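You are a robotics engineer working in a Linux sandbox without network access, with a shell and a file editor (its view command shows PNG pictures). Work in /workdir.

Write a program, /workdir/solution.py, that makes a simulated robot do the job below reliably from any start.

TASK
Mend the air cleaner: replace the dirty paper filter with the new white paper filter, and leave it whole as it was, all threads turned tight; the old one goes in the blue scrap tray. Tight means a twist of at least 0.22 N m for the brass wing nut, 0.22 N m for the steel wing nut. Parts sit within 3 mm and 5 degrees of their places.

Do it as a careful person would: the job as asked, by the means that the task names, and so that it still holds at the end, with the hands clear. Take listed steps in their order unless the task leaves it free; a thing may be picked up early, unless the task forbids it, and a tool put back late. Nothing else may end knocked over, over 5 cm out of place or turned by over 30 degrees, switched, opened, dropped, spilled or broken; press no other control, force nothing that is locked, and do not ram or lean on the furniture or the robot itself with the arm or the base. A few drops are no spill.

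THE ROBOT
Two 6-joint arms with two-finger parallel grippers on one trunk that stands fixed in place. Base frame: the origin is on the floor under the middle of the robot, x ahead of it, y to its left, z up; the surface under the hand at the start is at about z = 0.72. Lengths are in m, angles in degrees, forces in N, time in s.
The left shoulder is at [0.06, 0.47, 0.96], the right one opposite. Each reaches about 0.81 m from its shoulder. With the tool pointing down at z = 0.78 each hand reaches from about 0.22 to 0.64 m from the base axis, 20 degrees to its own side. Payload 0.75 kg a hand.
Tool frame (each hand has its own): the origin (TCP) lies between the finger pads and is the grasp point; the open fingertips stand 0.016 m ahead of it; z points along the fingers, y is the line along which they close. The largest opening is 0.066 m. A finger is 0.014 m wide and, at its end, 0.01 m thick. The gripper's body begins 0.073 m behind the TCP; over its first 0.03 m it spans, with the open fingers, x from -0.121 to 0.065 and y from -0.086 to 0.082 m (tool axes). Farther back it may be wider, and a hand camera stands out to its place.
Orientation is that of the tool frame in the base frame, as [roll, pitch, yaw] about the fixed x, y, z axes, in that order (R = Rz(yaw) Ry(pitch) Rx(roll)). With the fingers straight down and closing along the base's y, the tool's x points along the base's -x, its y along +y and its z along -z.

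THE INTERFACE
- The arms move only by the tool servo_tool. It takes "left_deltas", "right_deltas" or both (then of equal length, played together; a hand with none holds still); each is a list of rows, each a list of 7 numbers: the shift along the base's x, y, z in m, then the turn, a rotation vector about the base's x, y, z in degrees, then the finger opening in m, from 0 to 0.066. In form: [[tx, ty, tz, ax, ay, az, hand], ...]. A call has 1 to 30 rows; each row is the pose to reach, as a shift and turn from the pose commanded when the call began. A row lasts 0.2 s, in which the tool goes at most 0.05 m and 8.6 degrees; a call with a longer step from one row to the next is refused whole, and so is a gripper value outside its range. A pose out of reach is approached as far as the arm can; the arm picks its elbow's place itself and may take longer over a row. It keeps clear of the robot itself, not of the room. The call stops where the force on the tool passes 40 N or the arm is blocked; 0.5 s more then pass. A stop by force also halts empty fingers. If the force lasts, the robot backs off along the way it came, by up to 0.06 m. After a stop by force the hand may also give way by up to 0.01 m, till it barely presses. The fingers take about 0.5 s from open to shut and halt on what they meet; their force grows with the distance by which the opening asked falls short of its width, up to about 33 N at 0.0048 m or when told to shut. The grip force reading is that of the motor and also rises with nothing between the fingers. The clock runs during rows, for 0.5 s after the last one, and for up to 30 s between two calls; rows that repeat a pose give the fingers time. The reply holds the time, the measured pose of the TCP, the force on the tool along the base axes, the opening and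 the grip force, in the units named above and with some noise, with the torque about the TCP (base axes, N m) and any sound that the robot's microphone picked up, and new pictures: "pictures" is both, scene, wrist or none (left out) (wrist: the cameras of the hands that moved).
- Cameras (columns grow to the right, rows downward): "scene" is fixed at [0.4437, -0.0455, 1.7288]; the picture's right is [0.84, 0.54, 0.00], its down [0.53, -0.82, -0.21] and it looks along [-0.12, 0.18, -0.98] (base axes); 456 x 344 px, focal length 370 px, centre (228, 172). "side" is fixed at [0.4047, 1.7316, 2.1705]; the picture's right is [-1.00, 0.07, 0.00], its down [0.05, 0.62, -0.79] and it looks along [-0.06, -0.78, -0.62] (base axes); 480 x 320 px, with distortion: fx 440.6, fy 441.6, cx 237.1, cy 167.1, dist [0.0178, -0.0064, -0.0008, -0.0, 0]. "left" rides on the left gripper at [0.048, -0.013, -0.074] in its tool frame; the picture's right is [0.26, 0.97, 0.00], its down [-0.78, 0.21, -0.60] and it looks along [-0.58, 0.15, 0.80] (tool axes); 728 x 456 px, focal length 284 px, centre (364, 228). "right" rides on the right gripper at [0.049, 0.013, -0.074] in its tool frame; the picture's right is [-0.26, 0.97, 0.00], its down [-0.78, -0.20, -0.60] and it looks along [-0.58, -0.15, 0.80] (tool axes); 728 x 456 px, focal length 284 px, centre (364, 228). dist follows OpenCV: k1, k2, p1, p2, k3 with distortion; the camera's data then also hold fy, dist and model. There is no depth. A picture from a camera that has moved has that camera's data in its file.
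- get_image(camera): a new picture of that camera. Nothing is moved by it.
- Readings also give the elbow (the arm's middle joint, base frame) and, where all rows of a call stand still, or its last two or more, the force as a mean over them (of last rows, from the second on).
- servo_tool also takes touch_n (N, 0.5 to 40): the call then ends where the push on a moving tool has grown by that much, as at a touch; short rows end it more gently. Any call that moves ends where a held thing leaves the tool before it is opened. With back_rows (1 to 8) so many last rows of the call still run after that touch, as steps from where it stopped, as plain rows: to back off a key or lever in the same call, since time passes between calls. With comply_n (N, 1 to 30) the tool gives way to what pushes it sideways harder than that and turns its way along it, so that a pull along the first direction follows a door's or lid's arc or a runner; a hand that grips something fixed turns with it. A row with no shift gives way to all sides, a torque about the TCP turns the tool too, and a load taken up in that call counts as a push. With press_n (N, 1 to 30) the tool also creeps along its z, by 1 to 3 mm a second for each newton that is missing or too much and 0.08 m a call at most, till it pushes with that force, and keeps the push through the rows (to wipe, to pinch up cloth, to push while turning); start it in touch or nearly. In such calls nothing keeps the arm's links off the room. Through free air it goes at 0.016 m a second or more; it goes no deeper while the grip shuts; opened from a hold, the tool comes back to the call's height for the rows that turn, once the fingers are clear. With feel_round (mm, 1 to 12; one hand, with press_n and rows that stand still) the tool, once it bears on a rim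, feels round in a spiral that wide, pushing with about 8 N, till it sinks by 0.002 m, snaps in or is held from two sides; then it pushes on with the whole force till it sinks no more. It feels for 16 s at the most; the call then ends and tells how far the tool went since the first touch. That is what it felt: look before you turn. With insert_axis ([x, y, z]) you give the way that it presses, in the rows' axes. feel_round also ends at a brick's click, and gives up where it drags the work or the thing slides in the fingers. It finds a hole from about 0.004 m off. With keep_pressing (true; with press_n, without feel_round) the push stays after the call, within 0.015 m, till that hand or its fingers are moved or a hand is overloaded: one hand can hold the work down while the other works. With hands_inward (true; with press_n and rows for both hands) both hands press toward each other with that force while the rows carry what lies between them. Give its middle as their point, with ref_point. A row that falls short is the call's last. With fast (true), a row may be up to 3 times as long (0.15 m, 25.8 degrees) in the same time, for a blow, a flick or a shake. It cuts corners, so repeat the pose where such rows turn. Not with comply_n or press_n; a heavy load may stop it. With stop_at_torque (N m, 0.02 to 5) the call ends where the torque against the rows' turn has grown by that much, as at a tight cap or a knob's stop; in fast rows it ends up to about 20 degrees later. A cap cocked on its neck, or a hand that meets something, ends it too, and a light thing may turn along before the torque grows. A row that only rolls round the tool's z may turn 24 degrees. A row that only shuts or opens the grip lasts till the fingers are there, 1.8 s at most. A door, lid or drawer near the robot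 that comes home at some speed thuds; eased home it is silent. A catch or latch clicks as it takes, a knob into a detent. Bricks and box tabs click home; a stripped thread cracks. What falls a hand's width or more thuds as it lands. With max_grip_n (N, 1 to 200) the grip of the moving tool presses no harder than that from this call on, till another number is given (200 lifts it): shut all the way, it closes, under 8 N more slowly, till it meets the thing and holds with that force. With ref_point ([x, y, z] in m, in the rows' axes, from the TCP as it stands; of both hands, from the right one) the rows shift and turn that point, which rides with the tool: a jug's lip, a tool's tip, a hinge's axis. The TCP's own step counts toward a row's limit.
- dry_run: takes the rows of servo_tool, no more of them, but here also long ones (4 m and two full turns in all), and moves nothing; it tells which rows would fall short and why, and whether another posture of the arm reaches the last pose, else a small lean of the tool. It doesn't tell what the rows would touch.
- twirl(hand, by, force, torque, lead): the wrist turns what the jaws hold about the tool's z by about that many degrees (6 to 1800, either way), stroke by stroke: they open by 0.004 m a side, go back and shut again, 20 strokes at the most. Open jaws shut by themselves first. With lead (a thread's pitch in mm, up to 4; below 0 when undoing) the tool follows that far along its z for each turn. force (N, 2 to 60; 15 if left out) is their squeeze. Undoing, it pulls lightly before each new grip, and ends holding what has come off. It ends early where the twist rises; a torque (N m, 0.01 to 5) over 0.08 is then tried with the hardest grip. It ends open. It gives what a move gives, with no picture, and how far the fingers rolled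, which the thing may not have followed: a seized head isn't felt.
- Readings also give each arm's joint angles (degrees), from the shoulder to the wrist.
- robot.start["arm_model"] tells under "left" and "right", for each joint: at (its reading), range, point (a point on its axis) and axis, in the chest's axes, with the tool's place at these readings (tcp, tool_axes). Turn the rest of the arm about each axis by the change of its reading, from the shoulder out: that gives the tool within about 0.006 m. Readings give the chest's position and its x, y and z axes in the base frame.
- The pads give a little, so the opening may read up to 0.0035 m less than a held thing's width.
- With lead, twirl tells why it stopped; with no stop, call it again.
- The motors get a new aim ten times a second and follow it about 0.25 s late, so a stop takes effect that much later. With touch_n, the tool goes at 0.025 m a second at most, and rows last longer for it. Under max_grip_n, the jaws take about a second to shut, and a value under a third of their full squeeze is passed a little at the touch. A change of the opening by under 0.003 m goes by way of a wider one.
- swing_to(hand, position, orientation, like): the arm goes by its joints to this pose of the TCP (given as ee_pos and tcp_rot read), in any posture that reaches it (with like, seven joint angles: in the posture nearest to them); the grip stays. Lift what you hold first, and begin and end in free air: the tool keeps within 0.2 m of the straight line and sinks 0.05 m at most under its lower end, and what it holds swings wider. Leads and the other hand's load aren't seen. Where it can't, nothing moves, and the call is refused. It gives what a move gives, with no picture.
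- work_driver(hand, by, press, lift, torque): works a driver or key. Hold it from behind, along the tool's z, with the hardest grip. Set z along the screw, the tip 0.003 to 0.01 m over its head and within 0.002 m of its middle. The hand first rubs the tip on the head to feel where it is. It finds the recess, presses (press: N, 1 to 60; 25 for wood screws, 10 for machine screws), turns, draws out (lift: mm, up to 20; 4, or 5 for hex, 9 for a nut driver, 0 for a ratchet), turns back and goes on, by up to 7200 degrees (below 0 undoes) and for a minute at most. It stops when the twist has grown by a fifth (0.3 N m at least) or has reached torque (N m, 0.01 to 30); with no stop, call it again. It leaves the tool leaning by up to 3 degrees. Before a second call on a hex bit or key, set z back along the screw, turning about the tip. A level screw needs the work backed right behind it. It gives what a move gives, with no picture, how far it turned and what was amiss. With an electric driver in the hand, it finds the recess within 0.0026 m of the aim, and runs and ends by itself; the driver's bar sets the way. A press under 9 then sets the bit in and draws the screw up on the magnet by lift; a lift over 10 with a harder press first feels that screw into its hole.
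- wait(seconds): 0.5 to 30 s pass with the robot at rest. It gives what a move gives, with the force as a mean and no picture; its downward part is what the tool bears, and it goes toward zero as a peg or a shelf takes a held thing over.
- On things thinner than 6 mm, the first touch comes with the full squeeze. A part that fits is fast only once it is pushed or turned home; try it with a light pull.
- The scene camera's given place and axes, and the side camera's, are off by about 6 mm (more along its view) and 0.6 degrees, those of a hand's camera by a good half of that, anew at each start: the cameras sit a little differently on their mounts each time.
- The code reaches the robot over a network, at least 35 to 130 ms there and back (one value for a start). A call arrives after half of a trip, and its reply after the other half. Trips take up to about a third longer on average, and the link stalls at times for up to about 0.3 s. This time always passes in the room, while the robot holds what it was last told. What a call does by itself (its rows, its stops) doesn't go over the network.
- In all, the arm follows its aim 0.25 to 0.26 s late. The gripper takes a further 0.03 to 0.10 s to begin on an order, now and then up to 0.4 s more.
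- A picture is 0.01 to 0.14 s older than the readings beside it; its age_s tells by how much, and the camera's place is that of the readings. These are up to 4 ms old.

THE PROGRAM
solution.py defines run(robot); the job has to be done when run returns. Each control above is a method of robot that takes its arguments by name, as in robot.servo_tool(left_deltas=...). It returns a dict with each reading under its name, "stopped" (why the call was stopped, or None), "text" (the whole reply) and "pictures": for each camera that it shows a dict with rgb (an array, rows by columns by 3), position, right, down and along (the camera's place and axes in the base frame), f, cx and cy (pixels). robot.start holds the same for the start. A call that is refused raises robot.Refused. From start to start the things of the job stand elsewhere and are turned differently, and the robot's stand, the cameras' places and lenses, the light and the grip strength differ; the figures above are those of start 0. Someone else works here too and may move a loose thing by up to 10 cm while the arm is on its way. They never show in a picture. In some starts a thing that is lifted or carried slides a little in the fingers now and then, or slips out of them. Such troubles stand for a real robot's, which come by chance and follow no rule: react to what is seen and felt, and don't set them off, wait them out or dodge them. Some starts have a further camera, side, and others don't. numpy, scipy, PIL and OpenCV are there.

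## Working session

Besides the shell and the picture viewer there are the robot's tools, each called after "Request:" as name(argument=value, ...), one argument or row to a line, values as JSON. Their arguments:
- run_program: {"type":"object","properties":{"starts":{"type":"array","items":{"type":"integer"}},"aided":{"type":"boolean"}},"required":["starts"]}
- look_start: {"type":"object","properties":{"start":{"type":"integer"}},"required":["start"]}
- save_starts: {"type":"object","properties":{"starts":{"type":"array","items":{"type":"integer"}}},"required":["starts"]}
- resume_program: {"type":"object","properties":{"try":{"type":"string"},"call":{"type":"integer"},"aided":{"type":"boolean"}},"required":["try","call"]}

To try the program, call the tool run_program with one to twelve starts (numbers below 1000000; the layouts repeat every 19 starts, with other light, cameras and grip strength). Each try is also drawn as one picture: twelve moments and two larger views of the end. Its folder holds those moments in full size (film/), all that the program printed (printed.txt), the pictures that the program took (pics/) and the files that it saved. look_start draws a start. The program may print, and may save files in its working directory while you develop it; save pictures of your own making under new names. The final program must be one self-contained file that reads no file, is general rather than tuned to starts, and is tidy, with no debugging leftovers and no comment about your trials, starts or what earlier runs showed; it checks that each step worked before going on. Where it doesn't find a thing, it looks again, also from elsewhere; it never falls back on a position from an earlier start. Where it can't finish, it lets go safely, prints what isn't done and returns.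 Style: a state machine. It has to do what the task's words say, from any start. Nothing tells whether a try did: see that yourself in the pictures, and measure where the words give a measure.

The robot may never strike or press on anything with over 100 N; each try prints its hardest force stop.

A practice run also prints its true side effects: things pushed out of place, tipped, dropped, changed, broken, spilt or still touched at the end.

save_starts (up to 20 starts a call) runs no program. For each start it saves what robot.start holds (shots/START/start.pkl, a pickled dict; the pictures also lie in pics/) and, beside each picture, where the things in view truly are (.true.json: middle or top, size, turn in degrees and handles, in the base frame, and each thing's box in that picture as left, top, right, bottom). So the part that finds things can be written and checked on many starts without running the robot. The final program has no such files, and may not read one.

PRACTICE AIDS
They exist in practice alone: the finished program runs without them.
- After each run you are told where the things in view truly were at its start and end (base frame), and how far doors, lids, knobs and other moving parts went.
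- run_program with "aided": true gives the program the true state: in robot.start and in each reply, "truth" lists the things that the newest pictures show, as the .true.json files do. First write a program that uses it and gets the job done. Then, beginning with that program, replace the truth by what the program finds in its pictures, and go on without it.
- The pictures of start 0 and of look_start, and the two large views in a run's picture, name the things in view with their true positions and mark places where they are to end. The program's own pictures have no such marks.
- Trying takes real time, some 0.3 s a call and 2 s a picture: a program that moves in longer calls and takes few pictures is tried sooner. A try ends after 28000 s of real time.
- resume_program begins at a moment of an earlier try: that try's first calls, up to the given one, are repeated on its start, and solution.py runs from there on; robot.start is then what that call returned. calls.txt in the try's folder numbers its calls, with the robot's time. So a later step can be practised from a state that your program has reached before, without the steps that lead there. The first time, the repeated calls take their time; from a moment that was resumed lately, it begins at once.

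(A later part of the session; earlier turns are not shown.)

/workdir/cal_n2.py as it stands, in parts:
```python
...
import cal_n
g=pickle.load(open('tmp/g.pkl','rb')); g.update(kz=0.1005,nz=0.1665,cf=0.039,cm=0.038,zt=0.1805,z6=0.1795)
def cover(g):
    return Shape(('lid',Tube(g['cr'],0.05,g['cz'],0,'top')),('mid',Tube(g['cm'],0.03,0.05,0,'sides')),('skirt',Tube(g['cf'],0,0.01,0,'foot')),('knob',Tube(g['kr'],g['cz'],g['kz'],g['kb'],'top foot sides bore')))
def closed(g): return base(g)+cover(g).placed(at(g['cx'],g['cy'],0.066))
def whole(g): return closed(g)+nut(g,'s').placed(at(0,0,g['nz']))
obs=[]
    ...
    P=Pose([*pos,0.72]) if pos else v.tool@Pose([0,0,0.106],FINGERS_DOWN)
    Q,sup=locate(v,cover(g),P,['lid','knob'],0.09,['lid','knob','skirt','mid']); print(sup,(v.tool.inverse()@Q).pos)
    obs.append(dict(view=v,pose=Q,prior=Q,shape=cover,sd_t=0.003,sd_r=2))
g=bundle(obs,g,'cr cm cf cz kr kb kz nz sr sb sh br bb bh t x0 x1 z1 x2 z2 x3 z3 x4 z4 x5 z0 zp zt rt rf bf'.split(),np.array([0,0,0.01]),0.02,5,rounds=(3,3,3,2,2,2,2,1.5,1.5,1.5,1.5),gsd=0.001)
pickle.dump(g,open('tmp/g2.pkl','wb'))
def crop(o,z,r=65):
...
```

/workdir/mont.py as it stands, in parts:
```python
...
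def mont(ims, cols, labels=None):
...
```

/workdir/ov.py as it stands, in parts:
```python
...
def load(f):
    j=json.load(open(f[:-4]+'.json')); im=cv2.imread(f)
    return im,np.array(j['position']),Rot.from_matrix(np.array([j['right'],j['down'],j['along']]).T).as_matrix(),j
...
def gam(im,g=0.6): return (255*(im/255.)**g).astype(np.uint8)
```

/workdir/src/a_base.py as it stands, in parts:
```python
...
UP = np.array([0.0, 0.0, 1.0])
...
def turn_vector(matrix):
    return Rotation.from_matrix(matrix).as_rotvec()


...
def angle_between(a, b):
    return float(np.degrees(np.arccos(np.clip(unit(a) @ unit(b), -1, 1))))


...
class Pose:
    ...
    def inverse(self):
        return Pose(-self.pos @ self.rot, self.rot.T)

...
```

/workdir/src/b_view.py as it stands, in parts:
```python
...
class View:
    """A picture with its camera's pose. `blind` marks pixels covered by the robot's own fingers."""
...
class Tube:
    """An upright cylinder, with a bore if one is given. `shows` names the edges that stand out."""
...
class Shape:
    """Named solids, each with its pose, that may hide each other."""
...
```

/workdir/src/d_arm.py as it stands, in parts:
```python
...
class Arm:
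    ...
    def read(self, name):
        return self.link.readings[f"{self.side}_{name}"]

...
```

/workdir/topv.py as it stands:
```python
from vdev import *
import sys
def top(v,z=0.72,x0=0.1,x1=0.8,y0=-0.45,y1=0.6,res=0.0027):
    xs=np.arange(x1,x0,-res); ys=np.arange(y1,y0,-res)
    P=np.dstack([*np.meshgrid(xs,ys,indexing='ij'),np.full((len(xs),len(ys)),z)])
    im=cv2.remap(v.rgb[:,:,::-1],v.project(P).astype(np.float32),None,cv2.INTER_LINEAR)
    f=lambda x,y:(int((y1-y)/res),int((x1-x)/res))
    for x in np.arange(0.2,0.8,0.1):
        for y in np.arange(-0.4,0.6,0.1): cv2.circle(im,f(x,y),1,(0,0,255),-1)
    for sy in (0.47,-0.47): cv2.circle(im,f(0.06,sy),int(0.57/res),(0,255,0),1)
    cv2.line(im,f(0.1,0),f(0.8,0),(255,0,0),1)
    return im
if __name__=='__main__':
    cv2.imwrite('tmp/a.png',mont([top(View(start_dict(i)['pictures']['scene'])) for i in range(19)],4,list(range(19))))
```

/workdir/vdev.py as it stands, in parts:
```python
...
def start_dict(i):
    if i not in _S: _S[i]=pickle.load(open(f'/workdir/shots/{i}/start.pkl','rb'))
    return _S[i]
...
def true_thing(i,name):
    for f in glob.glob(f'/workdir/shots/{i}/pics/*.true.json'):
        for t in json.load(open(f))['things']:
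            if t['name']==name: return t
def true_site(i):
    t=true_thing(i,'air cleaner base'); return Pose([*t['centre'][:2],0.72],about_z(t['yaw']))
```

View /workdir/tmp/a.png

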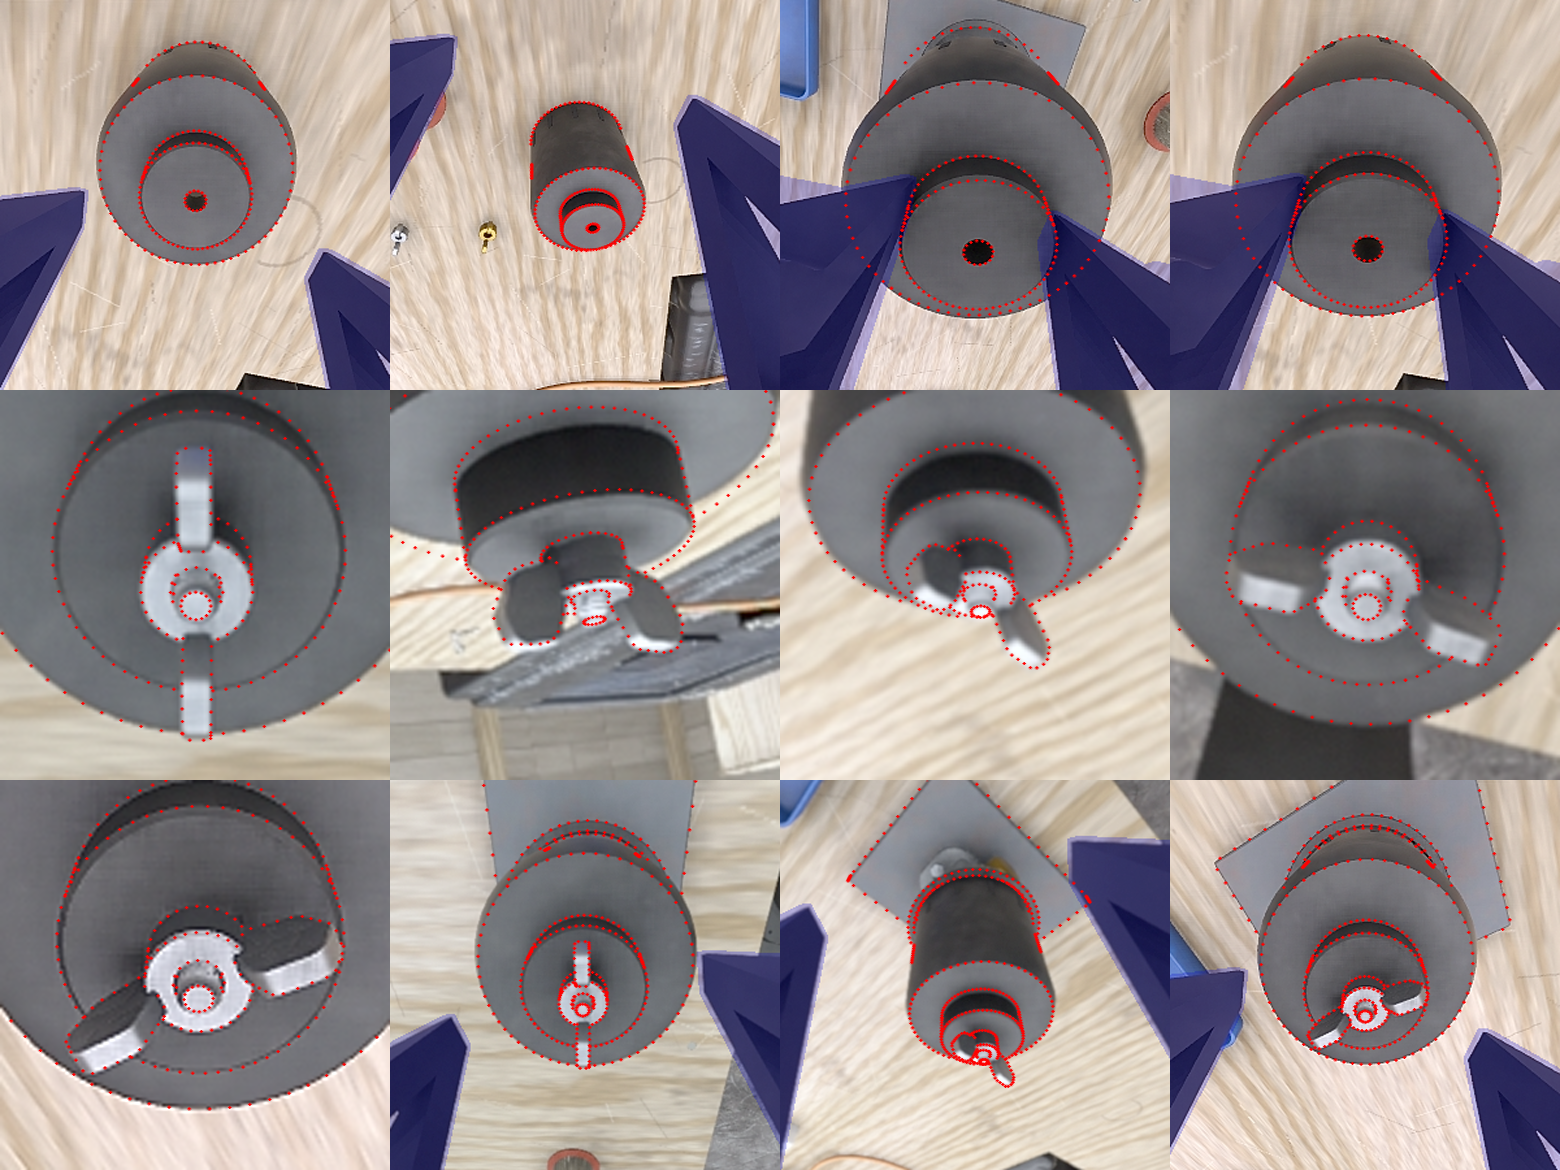

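```bash
cd /workdir; cat > x.py <<'EOF'
from vdev import *
fs=sorted(glob.glob('runs/007_start9/pics/*_left.png'))[8:11]+sorted(glob.glob('runs/007_start4/pics/*_left.png'))[8:11]
ims=[cv2.resize(gam(cv2.imread(f),0.55)[0:300,230:500],None,fx=2,fy=2,interpolation=cv2.INTER_CUBIC) for f in fs]
cv2.imwrite('tmp/a.png',mont(ims,3,[f[5:] for f in fs]))
EOF
python3 x.py
```

```text
(no output)
```

View /workdir/tmp/a.png

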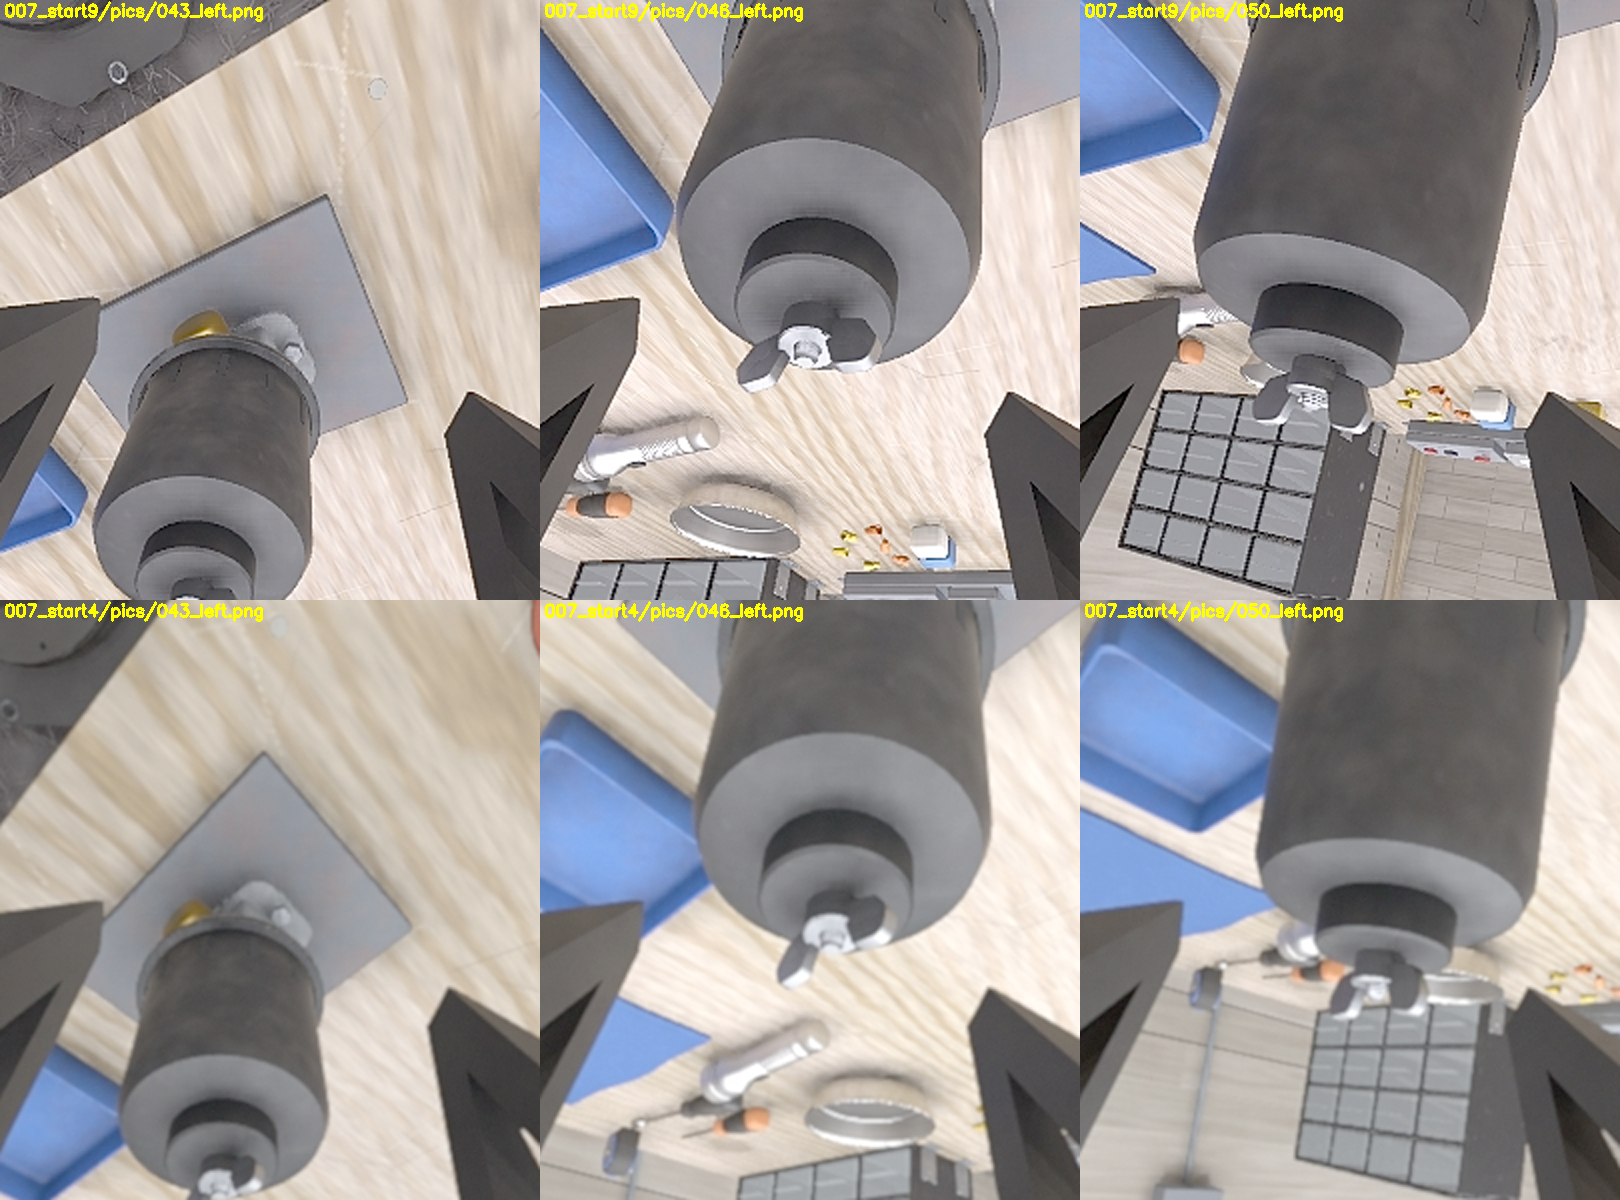

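```bash
cd /workdir; python3 - <<'EOF'
s=open('cal_n2.py').read()
s=s.replace("g.update(kz=0.1005,nz=0.1665,cf=0.039,cm=0.038,zt=0.1805,z6=0.1795)","g=pickle.load(open('tmp/g2.pkl','rb')); g.update(kf=0.089,cf=0.040,cm=0.076,cz=0.086,kz=0.1008,kh=0.102)")
i=s.index("    return Shape(('lid'"); j=s.index("def closed")
s=s[:i]+"    return Shape(('lid',Tube(g['cr'],0.07,g['cz'],0,'top')),('skirt',Tube(g['cf'],0,g['cm'],0,'foot sides')),('knob',Tube(g['kr'],g['kf'],g['kz'],0,'top foot sides')),('hole',Tube(0.01,0.1,g['kh'],g['kb'],'bore')))\n"+s[j:]
s=s.replace("'cr cm cf cz","'kf kh cr cf cz").replace("['lid','knob','skirt','mid']","['lid','knob','skirt','hole']").replace("pickle.dump(g,open('tmp/g2.pkl'","pickle.dump(g,open('tmp/g3.pkl'")
s+='''
# roll views: where is the roll axis in the calibrated tool frame?
for r in range(4):
    O=obs[10*r:10*r+10]
    for o in O: 
        v=o['view']; T=o['pose'].inverse()@v.tool; E=o['prior']@T
        print(v.name[5:],v.tool.pos,round(v.tool.yaw),round(angle_between(v.tool.axis,-UP)),'true-read',np.round((E.pos-v.tool.pos)*1000,1),np.round(np.degrees(turn_vector(E.rot@v.tool.rot.T)),1))
'''
open('cal_n3.py','w').write(s)
EOF
python3 cal_n3.py
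```

```text
{'lid': 0.90625, 'hole': 1.0, 'knob': 0.9519230769230769, 'skirt': 1.0, 'all': 0.9517543859649122} [ 0.0011 -0.0014  0.1519]
{'lid': 0.9666666666666667, 'hole': 1.0, 'knob': 0.8518518518518519, 'skirt': 1.0, 'all': 0.9256198347107438} [-0.1366  0.0456  0.1819]
{'lid': 0.9130434782608695, 'hole': 1.0, 'knob': 0.9178082191780822, 'skirt': 0.9302325581395349, 'all': 0.9269662921348315} [-0.004   0.0001  0.1044]
{'lid': 0.9130434782608695, 'hole': 1.0, 'knob': 0.8904109589041096, 'skirt': 1.0, 'all': 0.9325842696629213} [-0.0038  0.0002  0.105 ]
{'kf': (89.64, 0.09), 'kh': (102.32, 0.11), 'cr': (36.74, 0.03), 'cf': (39.75, 0.02), 'cz': (87.16, 0.08), 'kr': (19.9, 0.02), 'kb': (3.78, 0.03), 'kz': (101.44, 0.09), 'nz': (168.38, 0.09), 'sr': (7.1, 0.01), 'sb': (3.33, 0.01), 'sh': (8.65, 0.03), 'br': (7.89, 0.03), 'bb': (4.32, 0.03), 'bh': (9.22, 0.07), 't': (1.77, 0.01), 'x0': (7.45, 0.07), 'x1': (14.82, 0.06), 'z1': (5.22, 0.07), 'x2': (18.72, 0.03), 'z2': (12.09, 0.06), 'x3': (16.7, 0.04), 'z3': (17.4, 0.05), 'x4': (9.36, 0.05), 'z4': (16.84, 0.06), 'x5': (5.51, 0.02), 'z0': (2.63, 0.07), 'zp': (12.37, 0.12), 'zt': (181.18, 0.09), 'rt': (1.85, 0.01), 'rf': (45.1, 0.02), 'bf': (41.04, 0.02)}
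{'plate': (885, 0.97, 0.09), 'flange': (1510, 0.96, 0.13), 'stud': (136, 0.73, 0.85), 'tip': (640, 0.86, 0.22), 'lid': (2582, 0.92, 0.13), 'skirt': (1776, 0.88, 0.23), 'knob': (4279, 0.92, 0.16), 'boss': (2607, 0.87, 0.28), 'wings': (2193, 0.88, 0.24), 'hole': (64, 1.0, 0.07)}
[0.94, 0.93, 0.91, 0.91, 0.89, 0.9, 0.9, 0.9, 0.93, 0.89, 0.91, 0.88, 0.81, 0.93, 0.87, 0.91, 0.9, 0.86, 0.9, 0.83, 0.89, 0.88, 0.89, 0.91, 0.87, 0.89, 0.88, 0.88, 0.89, 0.87, 0.94, 0.94, 0.93, 0.95, 0.94, 0.93, 0.92, 0.93, 0.93, 0.95, 0.96, 0.98, 0.97, 0.9, 0.86, 0.93, 0.92, 0.96, 0.95, 0.94, 0.94]
007_start14/pics/015_right.png [ 0.4548 -0.0493  0.9234] -133 0 true-read [-0.8 -0.2 -0.3] [-2.4 -1.4 -2.4]
007_start14/pics/019_right.png [ 0.456  -0.0512  0.9235] -74 0 true-read [-0.1  0.1 -0.3] [-2.4 -1.5 -2.4]
007_start14/pics/023_right.png [ 0.4565 -0.0527  0.918 ] -13 1 true-read [ 0.3  0.9 -0.2] [-2.5 -1.5 -2.3]
007_start14/pics/027_right.png [ 0.4528 -0.0512  0.8929] -133 3 true-read [-0.9 -0.1  0.2] [-2.5 -1.6 -2.2]
007_start14/pics/031_right.png [ 0.4527 -0.0488  0.9002] 167 3 true-read [-1.6 -0.1 -0.2] [-2.4 -1.6 -2.3]
007_start14/pics/034_right.png [ 0.4535 -0.0498  0.911 ] 107 2 true-read [-1.3  1.  -0.3] [-2.4 -1.6 -2.3]
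007_start14/pics/039_right.png [ 0.4207 -0.0872  0.936 ] -133 0 true-read [1.  0.3 0.3] [-2.4 -1.4 -1.6]
007_start14/pics/043_right.png [ 0.3846 -0.1222  0.9377] -133 0 true-read [2.3 0.7 0.9] [-2.5 -1.1 -1.2]
007_start14/pics/046_right.png [ 0.4337 -0.0719  0.9361] -133 25 true-read [ 0.2  3.3 -0.8] [-1.7 -0.4 -0.5]
007_start14/pics/050_right.png [ 0.4134 -0.0942  0.9172] -134 45 true-read [-2.5  8.2 -1.4] [-0.9  0.6  1.5]
007_start17/pics/015_right.png [ 0.4034 -0.001   0.9119] -126 1 true-read [-1.6  3.   0.8] [-1.  -2.2  0.9]
007_start17/pics/019_right.png [ 0.4048 -0.0023  0.9146] -66 1 true-read [-1.3  2.3  0.7] [-1.1 -2.2  1. ]
007_start17/pics/023_right.png [ 0.4061 -0.0032  0.9002] -6 2 true-read [-1.   2.5  1. ] [-1.3 -2.4  1. ]
007_start17/pics/027_right.png [ 0.4035 -0.0043  0.9209] -97 2 true-read [-1.7  2.5  1.1] [-1.1 -2.1  0.8]
007_start17/pics/031_right.png [ 0.4035 -0.0007  0.9174] 174 1 true-read [-1.7  2.7  0.5] [-0.9 -2.3  0.8]
007_start17/pics/034_right.png [ 0.4056 -0.0001  0.932 ] 144 2 true-read [-1.3  2.9  0.7] [-0.9 -2.4  0.8]
007_start17/pics/039_right.png [ 0.3782 -0.0383  0.9539] -126 2 true-read [-0.1  3.1  0.6] [-1.1 -2.3  1.6]
007_start17/pics/043_right.png [ 0.3464 -0.0811  0.9389] -126 0 true-read [0.3 2.9 1.9] [-1.2 -2.   2.1]
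007_start17/pics/046_right.png [ 0.3873 -0.0269  0.9339] -126 24 true-read [-2.3  4.8  1.8] [-1.2 -2.3  2.6]
007_start17/pics/050_right.png [ 0.3709 -0.0484  0.9161] -126 45 true-read [-6.7  7.3  2.6] [-1.1 -2.   3.8]
007_start4/pics/015_left.png [0.3552 0.0507 0.9235] 125 0 true-read [-2.8 -6.   1.4] [-0.8 -2.6 -2.8]
007_start4/pics/019_left.png [0.3542 0.0487 0.925 ] -175 0 true-read [-2.8 -5.8  1.4] [-0.7 -2.8 -2.9]
007_start4/pics/023_left.png [0.3544 0.0482 0.9225] -115 0 true-read [-3.1 -5.7  1.2] [-0.5 -2.7 -2.8]
007_start4/pics/027_left.png [0.3565 0.0492 0.9253] 125 0 true-read [-2.7 -5.8  1.1] [-0.8 -2.6 -2.8]
007_start4/pics/031_left.png [0.3563 0.0511 0.9222] 65 0 true-read [-2.9 -6.2  1.1] [-0.7 -2.5 -2.8]
007_start4/pics/034_left.png [0.3569 0.0517 0.9219] 5 1 true-read [-2.9 -5.9  1.2] [-0.6 -2.4 -2.8]
007_start4/pics/039_left.png [0.3268 0.0917 0.9383] 125 0 true-read [-2.2 -5.7  1.4] [-0.8 -2.6 -3. ]
007_start4/pics/043_left.png [0.2978 0.1331 0.9385] 125 0 true-read [-2.  -5.3  2.2] [-0.7 -2.4 -3.1]
007_start4/pics/046_left.png [0.3386 0.0754 0.9359] 125 25 true-read [-4.9 -6.   4.2] [-0.4 -3.1 -3.2]
007_start4/pics/050_left.png [0.3202 0.1005 0.9147] 125 45 true-read [-8.5 -6.1  6.5] [-0.3 -2.9 -4.4]
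007_start9/pics/015_left.png [0.4049 0.1502 0.9242] 137 0 true-read [-0.4  0.3 -0.1] [-1.5  1.   1.7]
007_start9/pics/019_left.png [0.4047 0.1488 0.9237] -163 0 true-read [-0.9  0.6 -0. ] [-1.6  0.8  1.6]
007_start9/pics/023_left.png [0.4057 0.1499 0.9239] -103 0 true-read [-1.2  0.1 -0.1] [-1.3  0.6  1.7]
007_start9/pics/027_left.png [0.4053 0.1496 0.9238] 137 0 true-read [-0.4  0.1 -0.3] [-1.5  1.   1.7]
007_start9/pics/031_left.png [0.4051 0.1515 0.923 ] 77 0 true-read [-0.4 -0.4 -0.3] [-1.3  1.2  1.7]
007_start9/pics/034_left.png [0.4055 0.1517 0.9222] 17 0 true-read [-0.8 -0.5 -0.2] [-1.1  1.   1.7]
007_start9/pics/039_left.png [0.3684 0.1854 0.9375] 137 0 true-read [-0.3 -0.1 -0.3] [-1.5  1.1  1.7]
007_start9/pics/043_left.png [0.3311 0.2189 0.9378] 137 0 true-read [-0.6 -0.3  0.1] [-1.4  1.2  1.8]
007_start9/pics/046_left.png [0.3828 0.1697 0.9379] 137 25 true-read [ 0.8  1.3 -0. ] [-1.6  1.3  1.8]
007_start9/pics/050_left.png [0.3615 0.1899 0.9161] 137 45 true-read [2.2 3.2 0.6] [-1.5  1.2  2.2]
```

View /workdir/tmp/a.png

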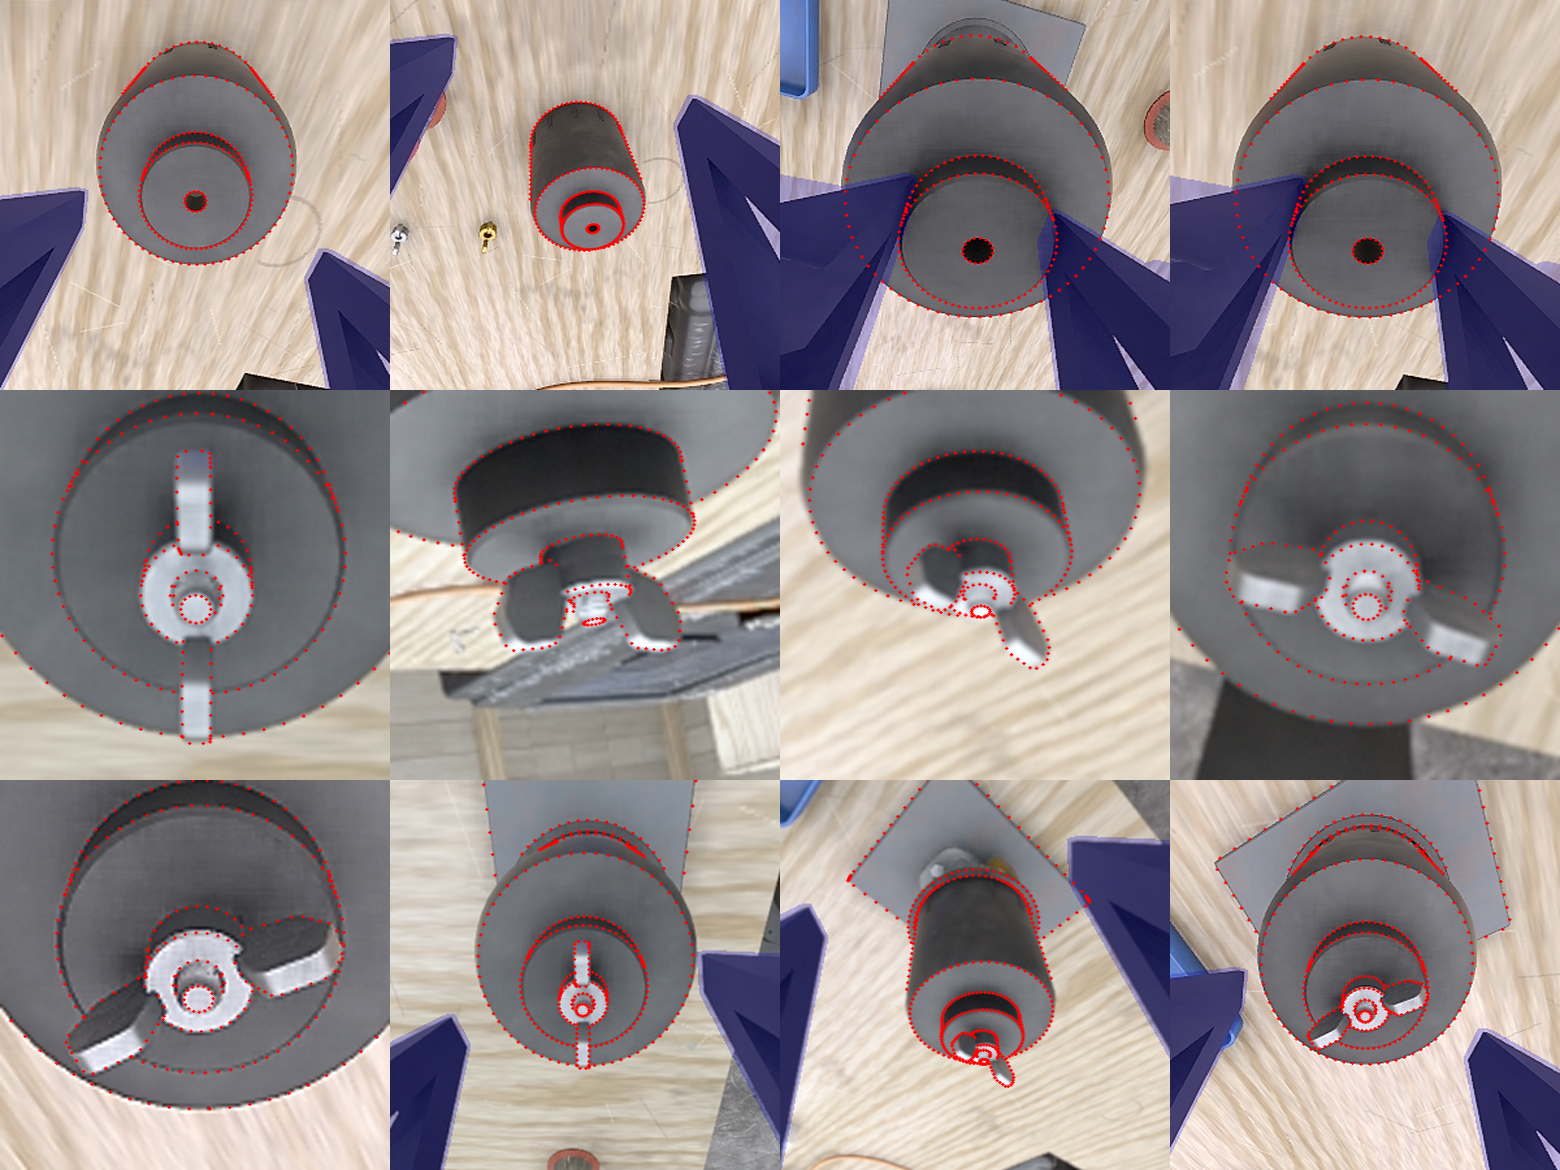

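```bash
cd /workdir; cat > x.py <<'EOF'
from topv import *
cv2.imwrite('tmp/a.png',mont([top(View(start_dict(i)['pictures']['scene']),y0=-0.6,y1=0.65,res=0.0024) for i in (6,13,14,17,18,1,2,12,15,0,3,5)],3,(6,13,14,17,18,1,2,12,15,0,3,5)))
EOF
python3 x.py
```

```text
(no output)
```

View /workdir/tmp/a.png

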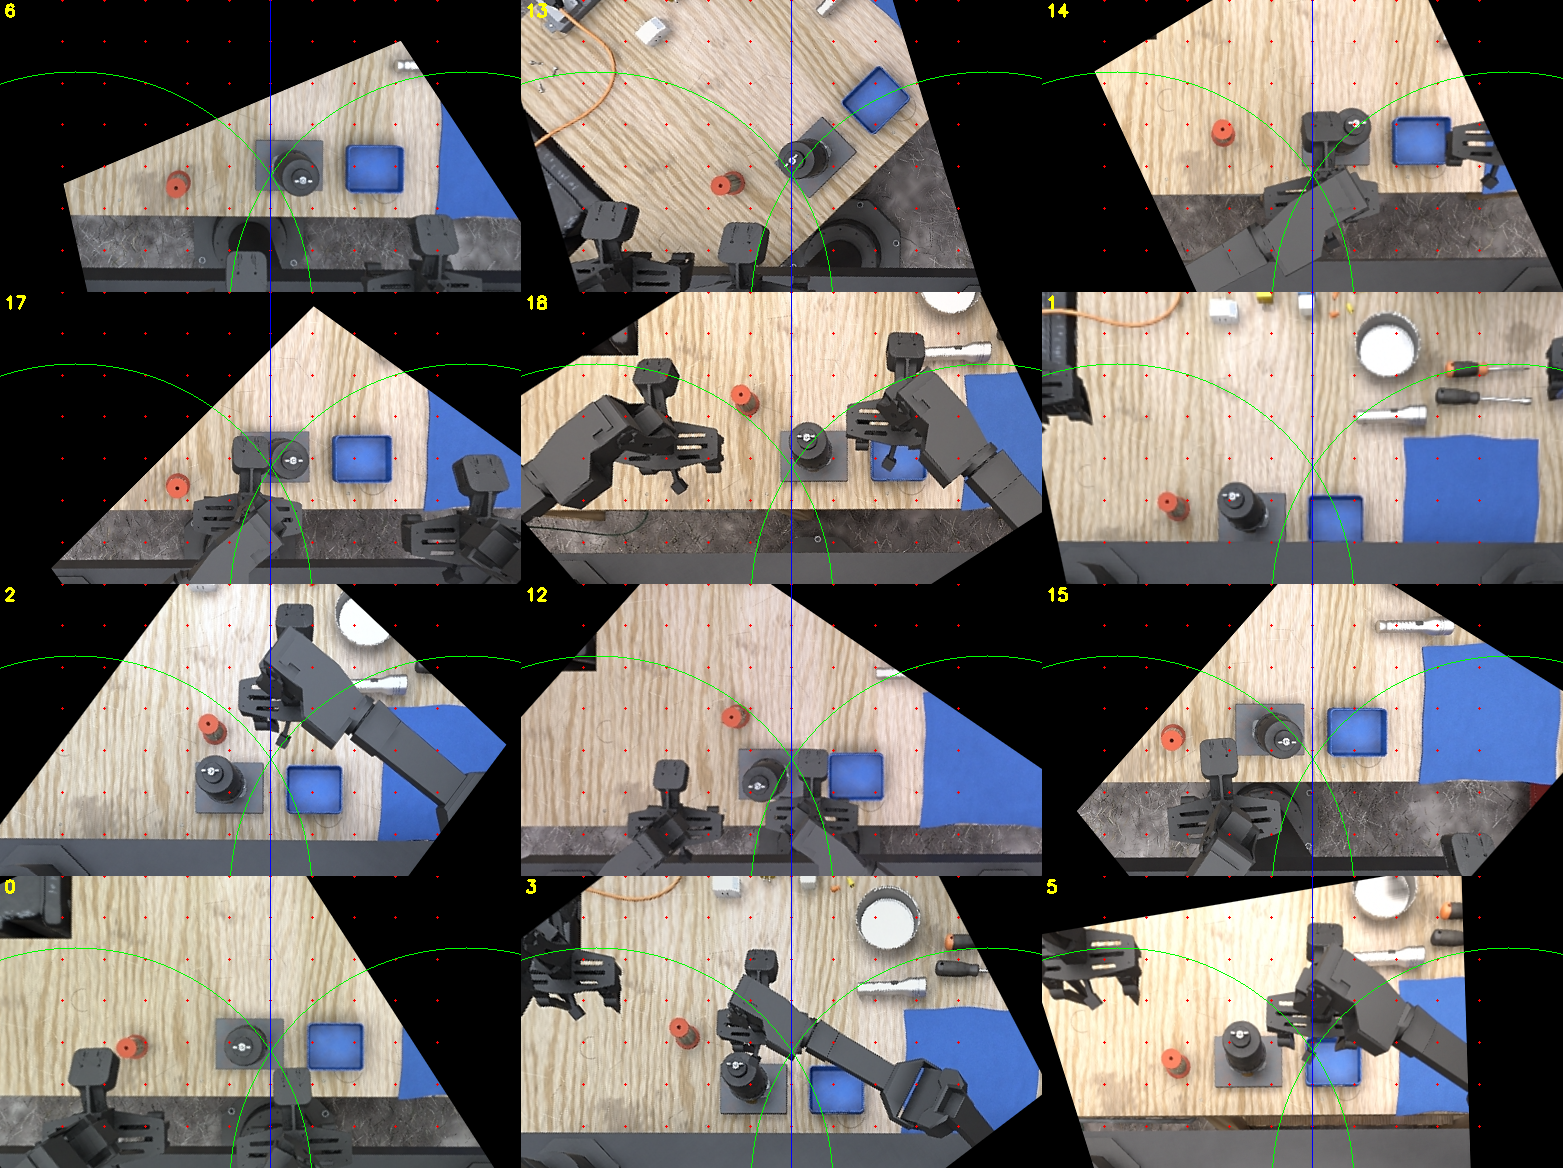

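Request:
save_starts(
  starts=[95,96,97,98,99,100,101,102,103,104,105,106,107,108,109,110,111,112,113],
)

```text
shots/95: start.pkl, pics/000_scene.true.json, pics/000_right.true.json, pics/000_left.true.json, pics/000_side.true.json
shots/96: start.pkl, pics/000_scene.true.json, pics/000_right.true.json, pics/000_left.true.json, pics/000_side.true.json
shots/97: start.pkl, pics/000_scene.true.json, pics/000_right.true.json, pics/000_left.true.json, pics/000_side.true.json
shots/98: start.pkl, pics/000_scene.true.json, pics/000_right.true.json, pics/000_left.true.json, pics/000_side.true.json
shots/99: start.pkl, pics/000_scene.true.json, pics/000_right.true.json, pics/000_left.true.json, pics/000_side.true.json
shots/100: start.pkl, pics/000_scene.true.json, pics/000_right.true.json, pics/000_left.true.json, pics/000_side.true.json
shots/101: start.pkl, pics/000_scene.true.json, pics/000_right.true.json, pics/000_left.true.json, pics/000_side.true.json
shots/102: start.pkl, pics/000_scene.true.json, pics/000_right.true.json, pics/000_left.true.json, pics/000_side.true.json
shots/103: start.pkl, pics/000_scene.true.json, pics/000_right.true.json, pics/000_left.true.json, pics/000_side.true.json
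shots/104: start.pkl, pics/000_scene.true.json, pics/000_right.true.json, pics/000_left.true.json, pics/000_side.true.json
shots/105: start.pkl, pics/000_scene.true.json, pics/000_right.true.json, pics/000_left.true.json, pics/000_side.true.json
shots/106: start.pkl, pics/000_scene.true.json, pics/000_right.true.json, pics/000_left.true.json, pics/000_side.true.json
shots/107: start.pkl, pics/000_scene.true.json, pics/000_right.true.json, pics/000_left.true.json, pics/000_side.true.json
shots/108: start.pkl, pics/000_scene.true.json, pics/000_right.true.json, pics/000_left.true.json, pics/000_side.true.json
shots/109: start.pkl, pics/000_scene.true.json, pics/000_right.true.json, pics/000_left.true.json, pics/000_side.true.json
shots/110: start.pkl, pics/000_scene.true.json, pics/000_right.true.json, pics/000_left.true.json, pics/000_side.true.json
shots/111: start.pkl, pics/000_scene.true.json, pics/000_right.true.json, pics/000_left.true.json, pics/000_side.true.json
shots/112: start.pkl, pics/000_scene.true.json, pics/000_right.true.json, pics/000_left.true.json, pics/000_side.true.json
shots/113: start.pkl, pics/000_scene.true.json, pics/000_right.true.json, pics/000_left.true.json, pics/000_side.true.json
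```

```bash
cd /workdir; cut -c1-330 runs/020_start9/printed.txt | head -40
```

```text
97  [0.4074, 0.1499, 0.8714] [-180.0, -1.2, 88.0] F [-5.6, 5.6, -0.3] M [-0.13, -0.14, 0.03] w 0.0148 29.6 j7 -48.6 
98 stroke 1 [0.4071, 0.1492, 0.8711] [179.9, -1.1, 88.5] F [1.2, -2.1, 0.9] M [0.32, 0.22, 0.01] w 0.0148 30.2 j7 -48.1 
     truth brass wing nut [0.407, 0.15, 0.862] yaw -111.0 tilt 0 [0.037, 0.017, 0.018] [0.853, 0.871]
     truth dirty paper filter [0.408, 0.15, 0.816] yaw 51.0 tilt 0 [0.058, 0.058, 0.06] [0.786, 0.846]
     truth air cleaner base [0.407, 0.15, 0.81] yaw -91.0 tilt 0 [0.16, 0.12, 0.181] [0.72, 0.901]
CHECKPOINT s1 99
100 stroke 2 [0.4072, 0.149, 0.8708] [179.9, -1.2, 88.4] F [-0.7, -0.4, 1.9] M [0.24, 0.11, 0.05] w 0.0148 29.8 j7 -48.0 
CHECKPOINT s2 100
101 stroke 3 [0.4072, 0.1501, 0.8701] [179.9, -1.3, 88.6] F [-1.2, 1.2, 0.1] M [0.3, 0.27, 0.04] w 0.0148 30.0 j7 -47.9 
CHECKPOINT s3 101
102 stroke 4 [0.4074, 0.1504, 0.8696] [180.0, -1.3, 88.5] F [0.0, 0.4, 2.9] M [0.25, 0.33, 0.1] w 0.0148 30.2 j7 -48.0 
     truth brass wing nut [0.407, 0.15, 0.86] yaw 69.0 tilt 0 [0.037, 0.017, 0.018] [0.851, 0.869]
     truth dirty paper filter [0.408, 0.15, 0.816] yaw 51.0 tilt 0 [0.058, 0.058, 0.06] [0.786, 0.846]
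     truth air cleaner base [0.407, 0.15, 0.81] yaw -91.0 tilt 0 [0.16, 0.12, 0.181] [0.72, 0.901]
CHECKPOINT s4 103
104 stroke 5 [0.4076, 0.1496, 0.869] [179.9, -1.1, 88.5] F [1.9, -1.8, 4.2] M [0.23, 0.24, 0.01] w 0.0148 30.2 j7 -48.0 
CHECKPOINT s5 104
105 stroke 6 [0.4076, 0.1498, 0.8677] [179.8, -1.1, 88.5] F [2.3, -2.8, 4.9] M [0.27, 0.22, 0.0] w 0.0148 30.0 j7 -48.1 
CHECKPOINT s6 105
106 stroke 7 [0.4075, 0.1492, 0.8671] [179.8, -1.0, 88.3] F [-4.5, 1.9, -0.5] M [-0.01, -0.26, -0.05] w 0.0148 29.8 j7 -48.3 
     truth brass wing nut [0.407, 0.15, 0.858] yaw -111.0 tilt 0 [0.037, 0.017, 0.018] [0.849, 0.867]
     truth dirty paper filter [0.408, 0.15, 0.816] yaw 51.0 tilt 0 [0.058, 0.058, 0.06] [0.786, 0.846]
     truth air cleaner base [0.407, 0.15, 0.81] yaw -91.0 tilt 0 [0.16, 0.12, 0.181] [0.72, 0.901]
CHECKPOINT s7 107
108 stroke 8 [0.4076, 0.1502, 0.8665] [179.8, -1.1, 88.4] F [-2.4, 1.2, -0.5] M [0.22, 0.02, -0.02] w 0.0148 29.5 j7 -48.2 
CHECKPOINT s8 108
109 stroke 9 [0.4076, 0.1495, 0.8662] [179.7, -1.0, 88.9] F [1.1, -0.8, 0.2] M [0.09, 0.2, 0.07] w 0.0148 30.1 j7 -47.6 
CHECKPOINT s9 109
110 stroke 10 [0.4078, 0.15, 0.8661] [179.7, -1.1, 88.1] F [0.9, -2.4, 7.9] M [0.32, 0.34, 0.07] w 0.0148 30.4 j7 -48.4 
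     truth brass wing nut [0.407, 0.15, 0.856] yaw 69.0 tilt 0 [0.037, 0.017, 0.018] [0.847, 0.865]
     truth dirty paper filter [0.408, 0.15, 0.816] yaw 51.0 tilt 0 [0.058, 0.058, 0.06] [0.786, 0.846]
     truth air cleaner base [0.407, 0.15, 0.81] yaw -91.0 tilt 0 [0.16, 0.12, 0.181] [0.72, 0.901]
CHECKPOINT s10 111
112 stroke 11 [0.4078, 0.1497, 0.8659] [179.8, -1.0, 88.8] F [-2.1, 1.7, 0.6] M [0.27, 0.27, 0.04] w 0.0148 30.0 j7 -47.8 
CHECKPOINT s11 112
113 stroke 12 [0.4079, 0.1503, 0.8643] [179.6, -1.1, 89.4] F [-3.5, 2.3, 1.6] M [0.29, 0.19, 0.33] w 0.0148 29.9 j7 -47.1 
CHECKPOINT s12 113
114 stroke 13 [0.4099, 0.1506, 0.8637] [179.5, 0.6, -159.7] F [5.5, -2.6, 1.2] M [0.03, 0.05, -0.01] w 0.0157 30.7 j7 63.3 stopped in row 16 (left hand): the torque grew by the amount asked; the commanded pose is now the measured one
time_s: 294.1
left_ee_pos: [0.4099, 0.1506, 0.8637]
```

```bash
cd /workdir; cat > x.py <<'EOF'
from topv import *
ims=[]
for i in range(95,114):
    ims.append(cv2.resize(start_dict(i)['pictures']['scene']['rgb'][:,:,::-1],None,fx=0.72,fy=0.72,interpolation=cv2.INTER_AREA))
cv2.imwrite('tmp/a.png',mont(ims,5,list(range(95,114))))
for i in range(95,114): print(i,true_site(i).pos[:2],true_site(i%19).pos[:2],true_thing(i,'white paper filter')['centre'],true_thing(i%19,'white paper filter')['centre'],start_dict(i)['left_ee_pos'],start_dict(i)['right_ee_pos'])
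EOF
python3 x.py
```

```text
95 [0.405 0.05 ] [0.405 0.05 ] [0.397, 0.321, 0.75] [0.397, 0.321, 0.75] [0.3613, 0.2114, 1.0564] [0.3406, -0.0959, 1.0293]
96 [0.255 0.15 ] [0.255 0.15 ] [0.279, 0.331, 0.75] [0.279, 0.331, 0.75] [0.2764, 0.3487, 1.0719] [0.3959, -0.4698, 1.0365]
97 [0.305 0.1  ] [0.305 0.1  ] [0.438, 0.137, 0.75] [0.438, 0.138, 0.75] [0.3411, 0.3072, 1.122] [0.3533, -0.0238, 1.0284]
98 [0.305 0.1  ] [0.305 0.1  ] [0.433, 0.262, 0.75] [0.433, 0.262, 0.75] [0.3324, 0.2548, 1.0884] [0.2895, -0.0225, 1.0858]
99 [0.355 0.05 ] [0.355 0.05 ] [0.35, 0.269, 0.75] [0.35, 0.269, 0.75] [0.3125, 0.1672, 1.0974] [0.3472, -0.0672, 1.0297]
100 [0.355 0.15 ] [0.355 0.15 ] [0.347, 0.319, 0.75] [0.347, 0.319, 0.75] [0.3368, 0.3462, 1.1149] [0.2895, -0.0041, 1.029]
101 [ 0.405 -0.05 ] [ 0.405 -0.05 ] [0.361, 0.213, 0.75] [0.361, 0.213, 0.75] [0.2823, 0.0657, 1.0693] [0.3659, -0.2019, 1.0308]
102 [0.355 0.05 ] [0.355 0.05 ] [0.375, 0.199, 0.75] [0.375, 0.199, 0.75] [0.3195, 0.1527, 1.0693] [0.3449, -0.0788, 1.0297]
103 [0.305 0.1  ] [0.305 0.1  ] [0.318, 0.277, 0.75] [0.318, 0.277, 0.75] [0.327, 0.2614, 1.1219] [0.3518, -0.0421, 1.0293]
104 [0.405 0.15 ] [0.405 0.15 ] [0.396, 0.347, 0.75] [0.396, 0.347, 0.75] [0.4017, 0.3777, 1.076] [0.2897, -0.0019, 1.0284]
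105 [0.305 0.1  ] [0.305 0.1  ] [0.428, 0.299, 0.75] [0.428, 0.299, 0.75] [0.3262, 0.2631, 1.1104] [0.3524, -0.0337, 1.0282]
106 [0.355 0.05 ] [0.355 0.05 ] [0.324, 0.256, 0.75] [0.324, 0.256, 0.75] [0.311, 0.1704, 1.1162] [0.3338, -0.1158, 1.0303]
107 [0.355 0.05 ] [0.355 0.05 ] [0.493, 0.135, 0.75] [0.493, 0.135, 0.75] [0.3168, 0.1588, 1.0793] [0.2807, -0.0723, 1.0509]
108 [ 0.428 -0.067] [ 0.428 -0.067] [0.363, 0.135, 0.75] [0.363, 0.135, 0.75] [0.2819, 0.0693, 1.0872] [0.3011, -0.1868, 1.0872]
109 [ 0.455 -0.05 ] [ 0.455 -0.05 ] [0.472, 0.217, 0.75] [0.472, 0.217, 0.75] [0.335, 0.1147, 1.0527] [0.3579, -0.2165, 1.0593]
110 [0.455 0.1  ] [0.455 0.1  ] [0.438, 0.326, 0.75] [0.438, 0.326, 0.75] [0.3383, 0.2902, 1.1338] [0.341, -0.0943, 1.0293]
111 [0.355 0.05 ] [0.355 0.05 ] [0.405, 0.198, 0.75] [0.405, 0.198, 0.75] [0.3015, 0.1867, 1.1188] [0.2737, -0.0957, 1.06]
112 [0.405 0.   ] [0.405 0.   ] [0.339, 0.23, 0.75] [0.339, 0.23, 0.75] [0.3177, 0.1572, 1.071] [0.317, -0.1577, 1.0848]
113 [ 0.405 -0.05 ] [ 0.405 -0.05 ] [0.534, 0.111, 0.75] [0.534, 0.111, 0.75] [0.2748, 0.0939, 1.0625] [0.3183, -0.1553, 1.0309]
```

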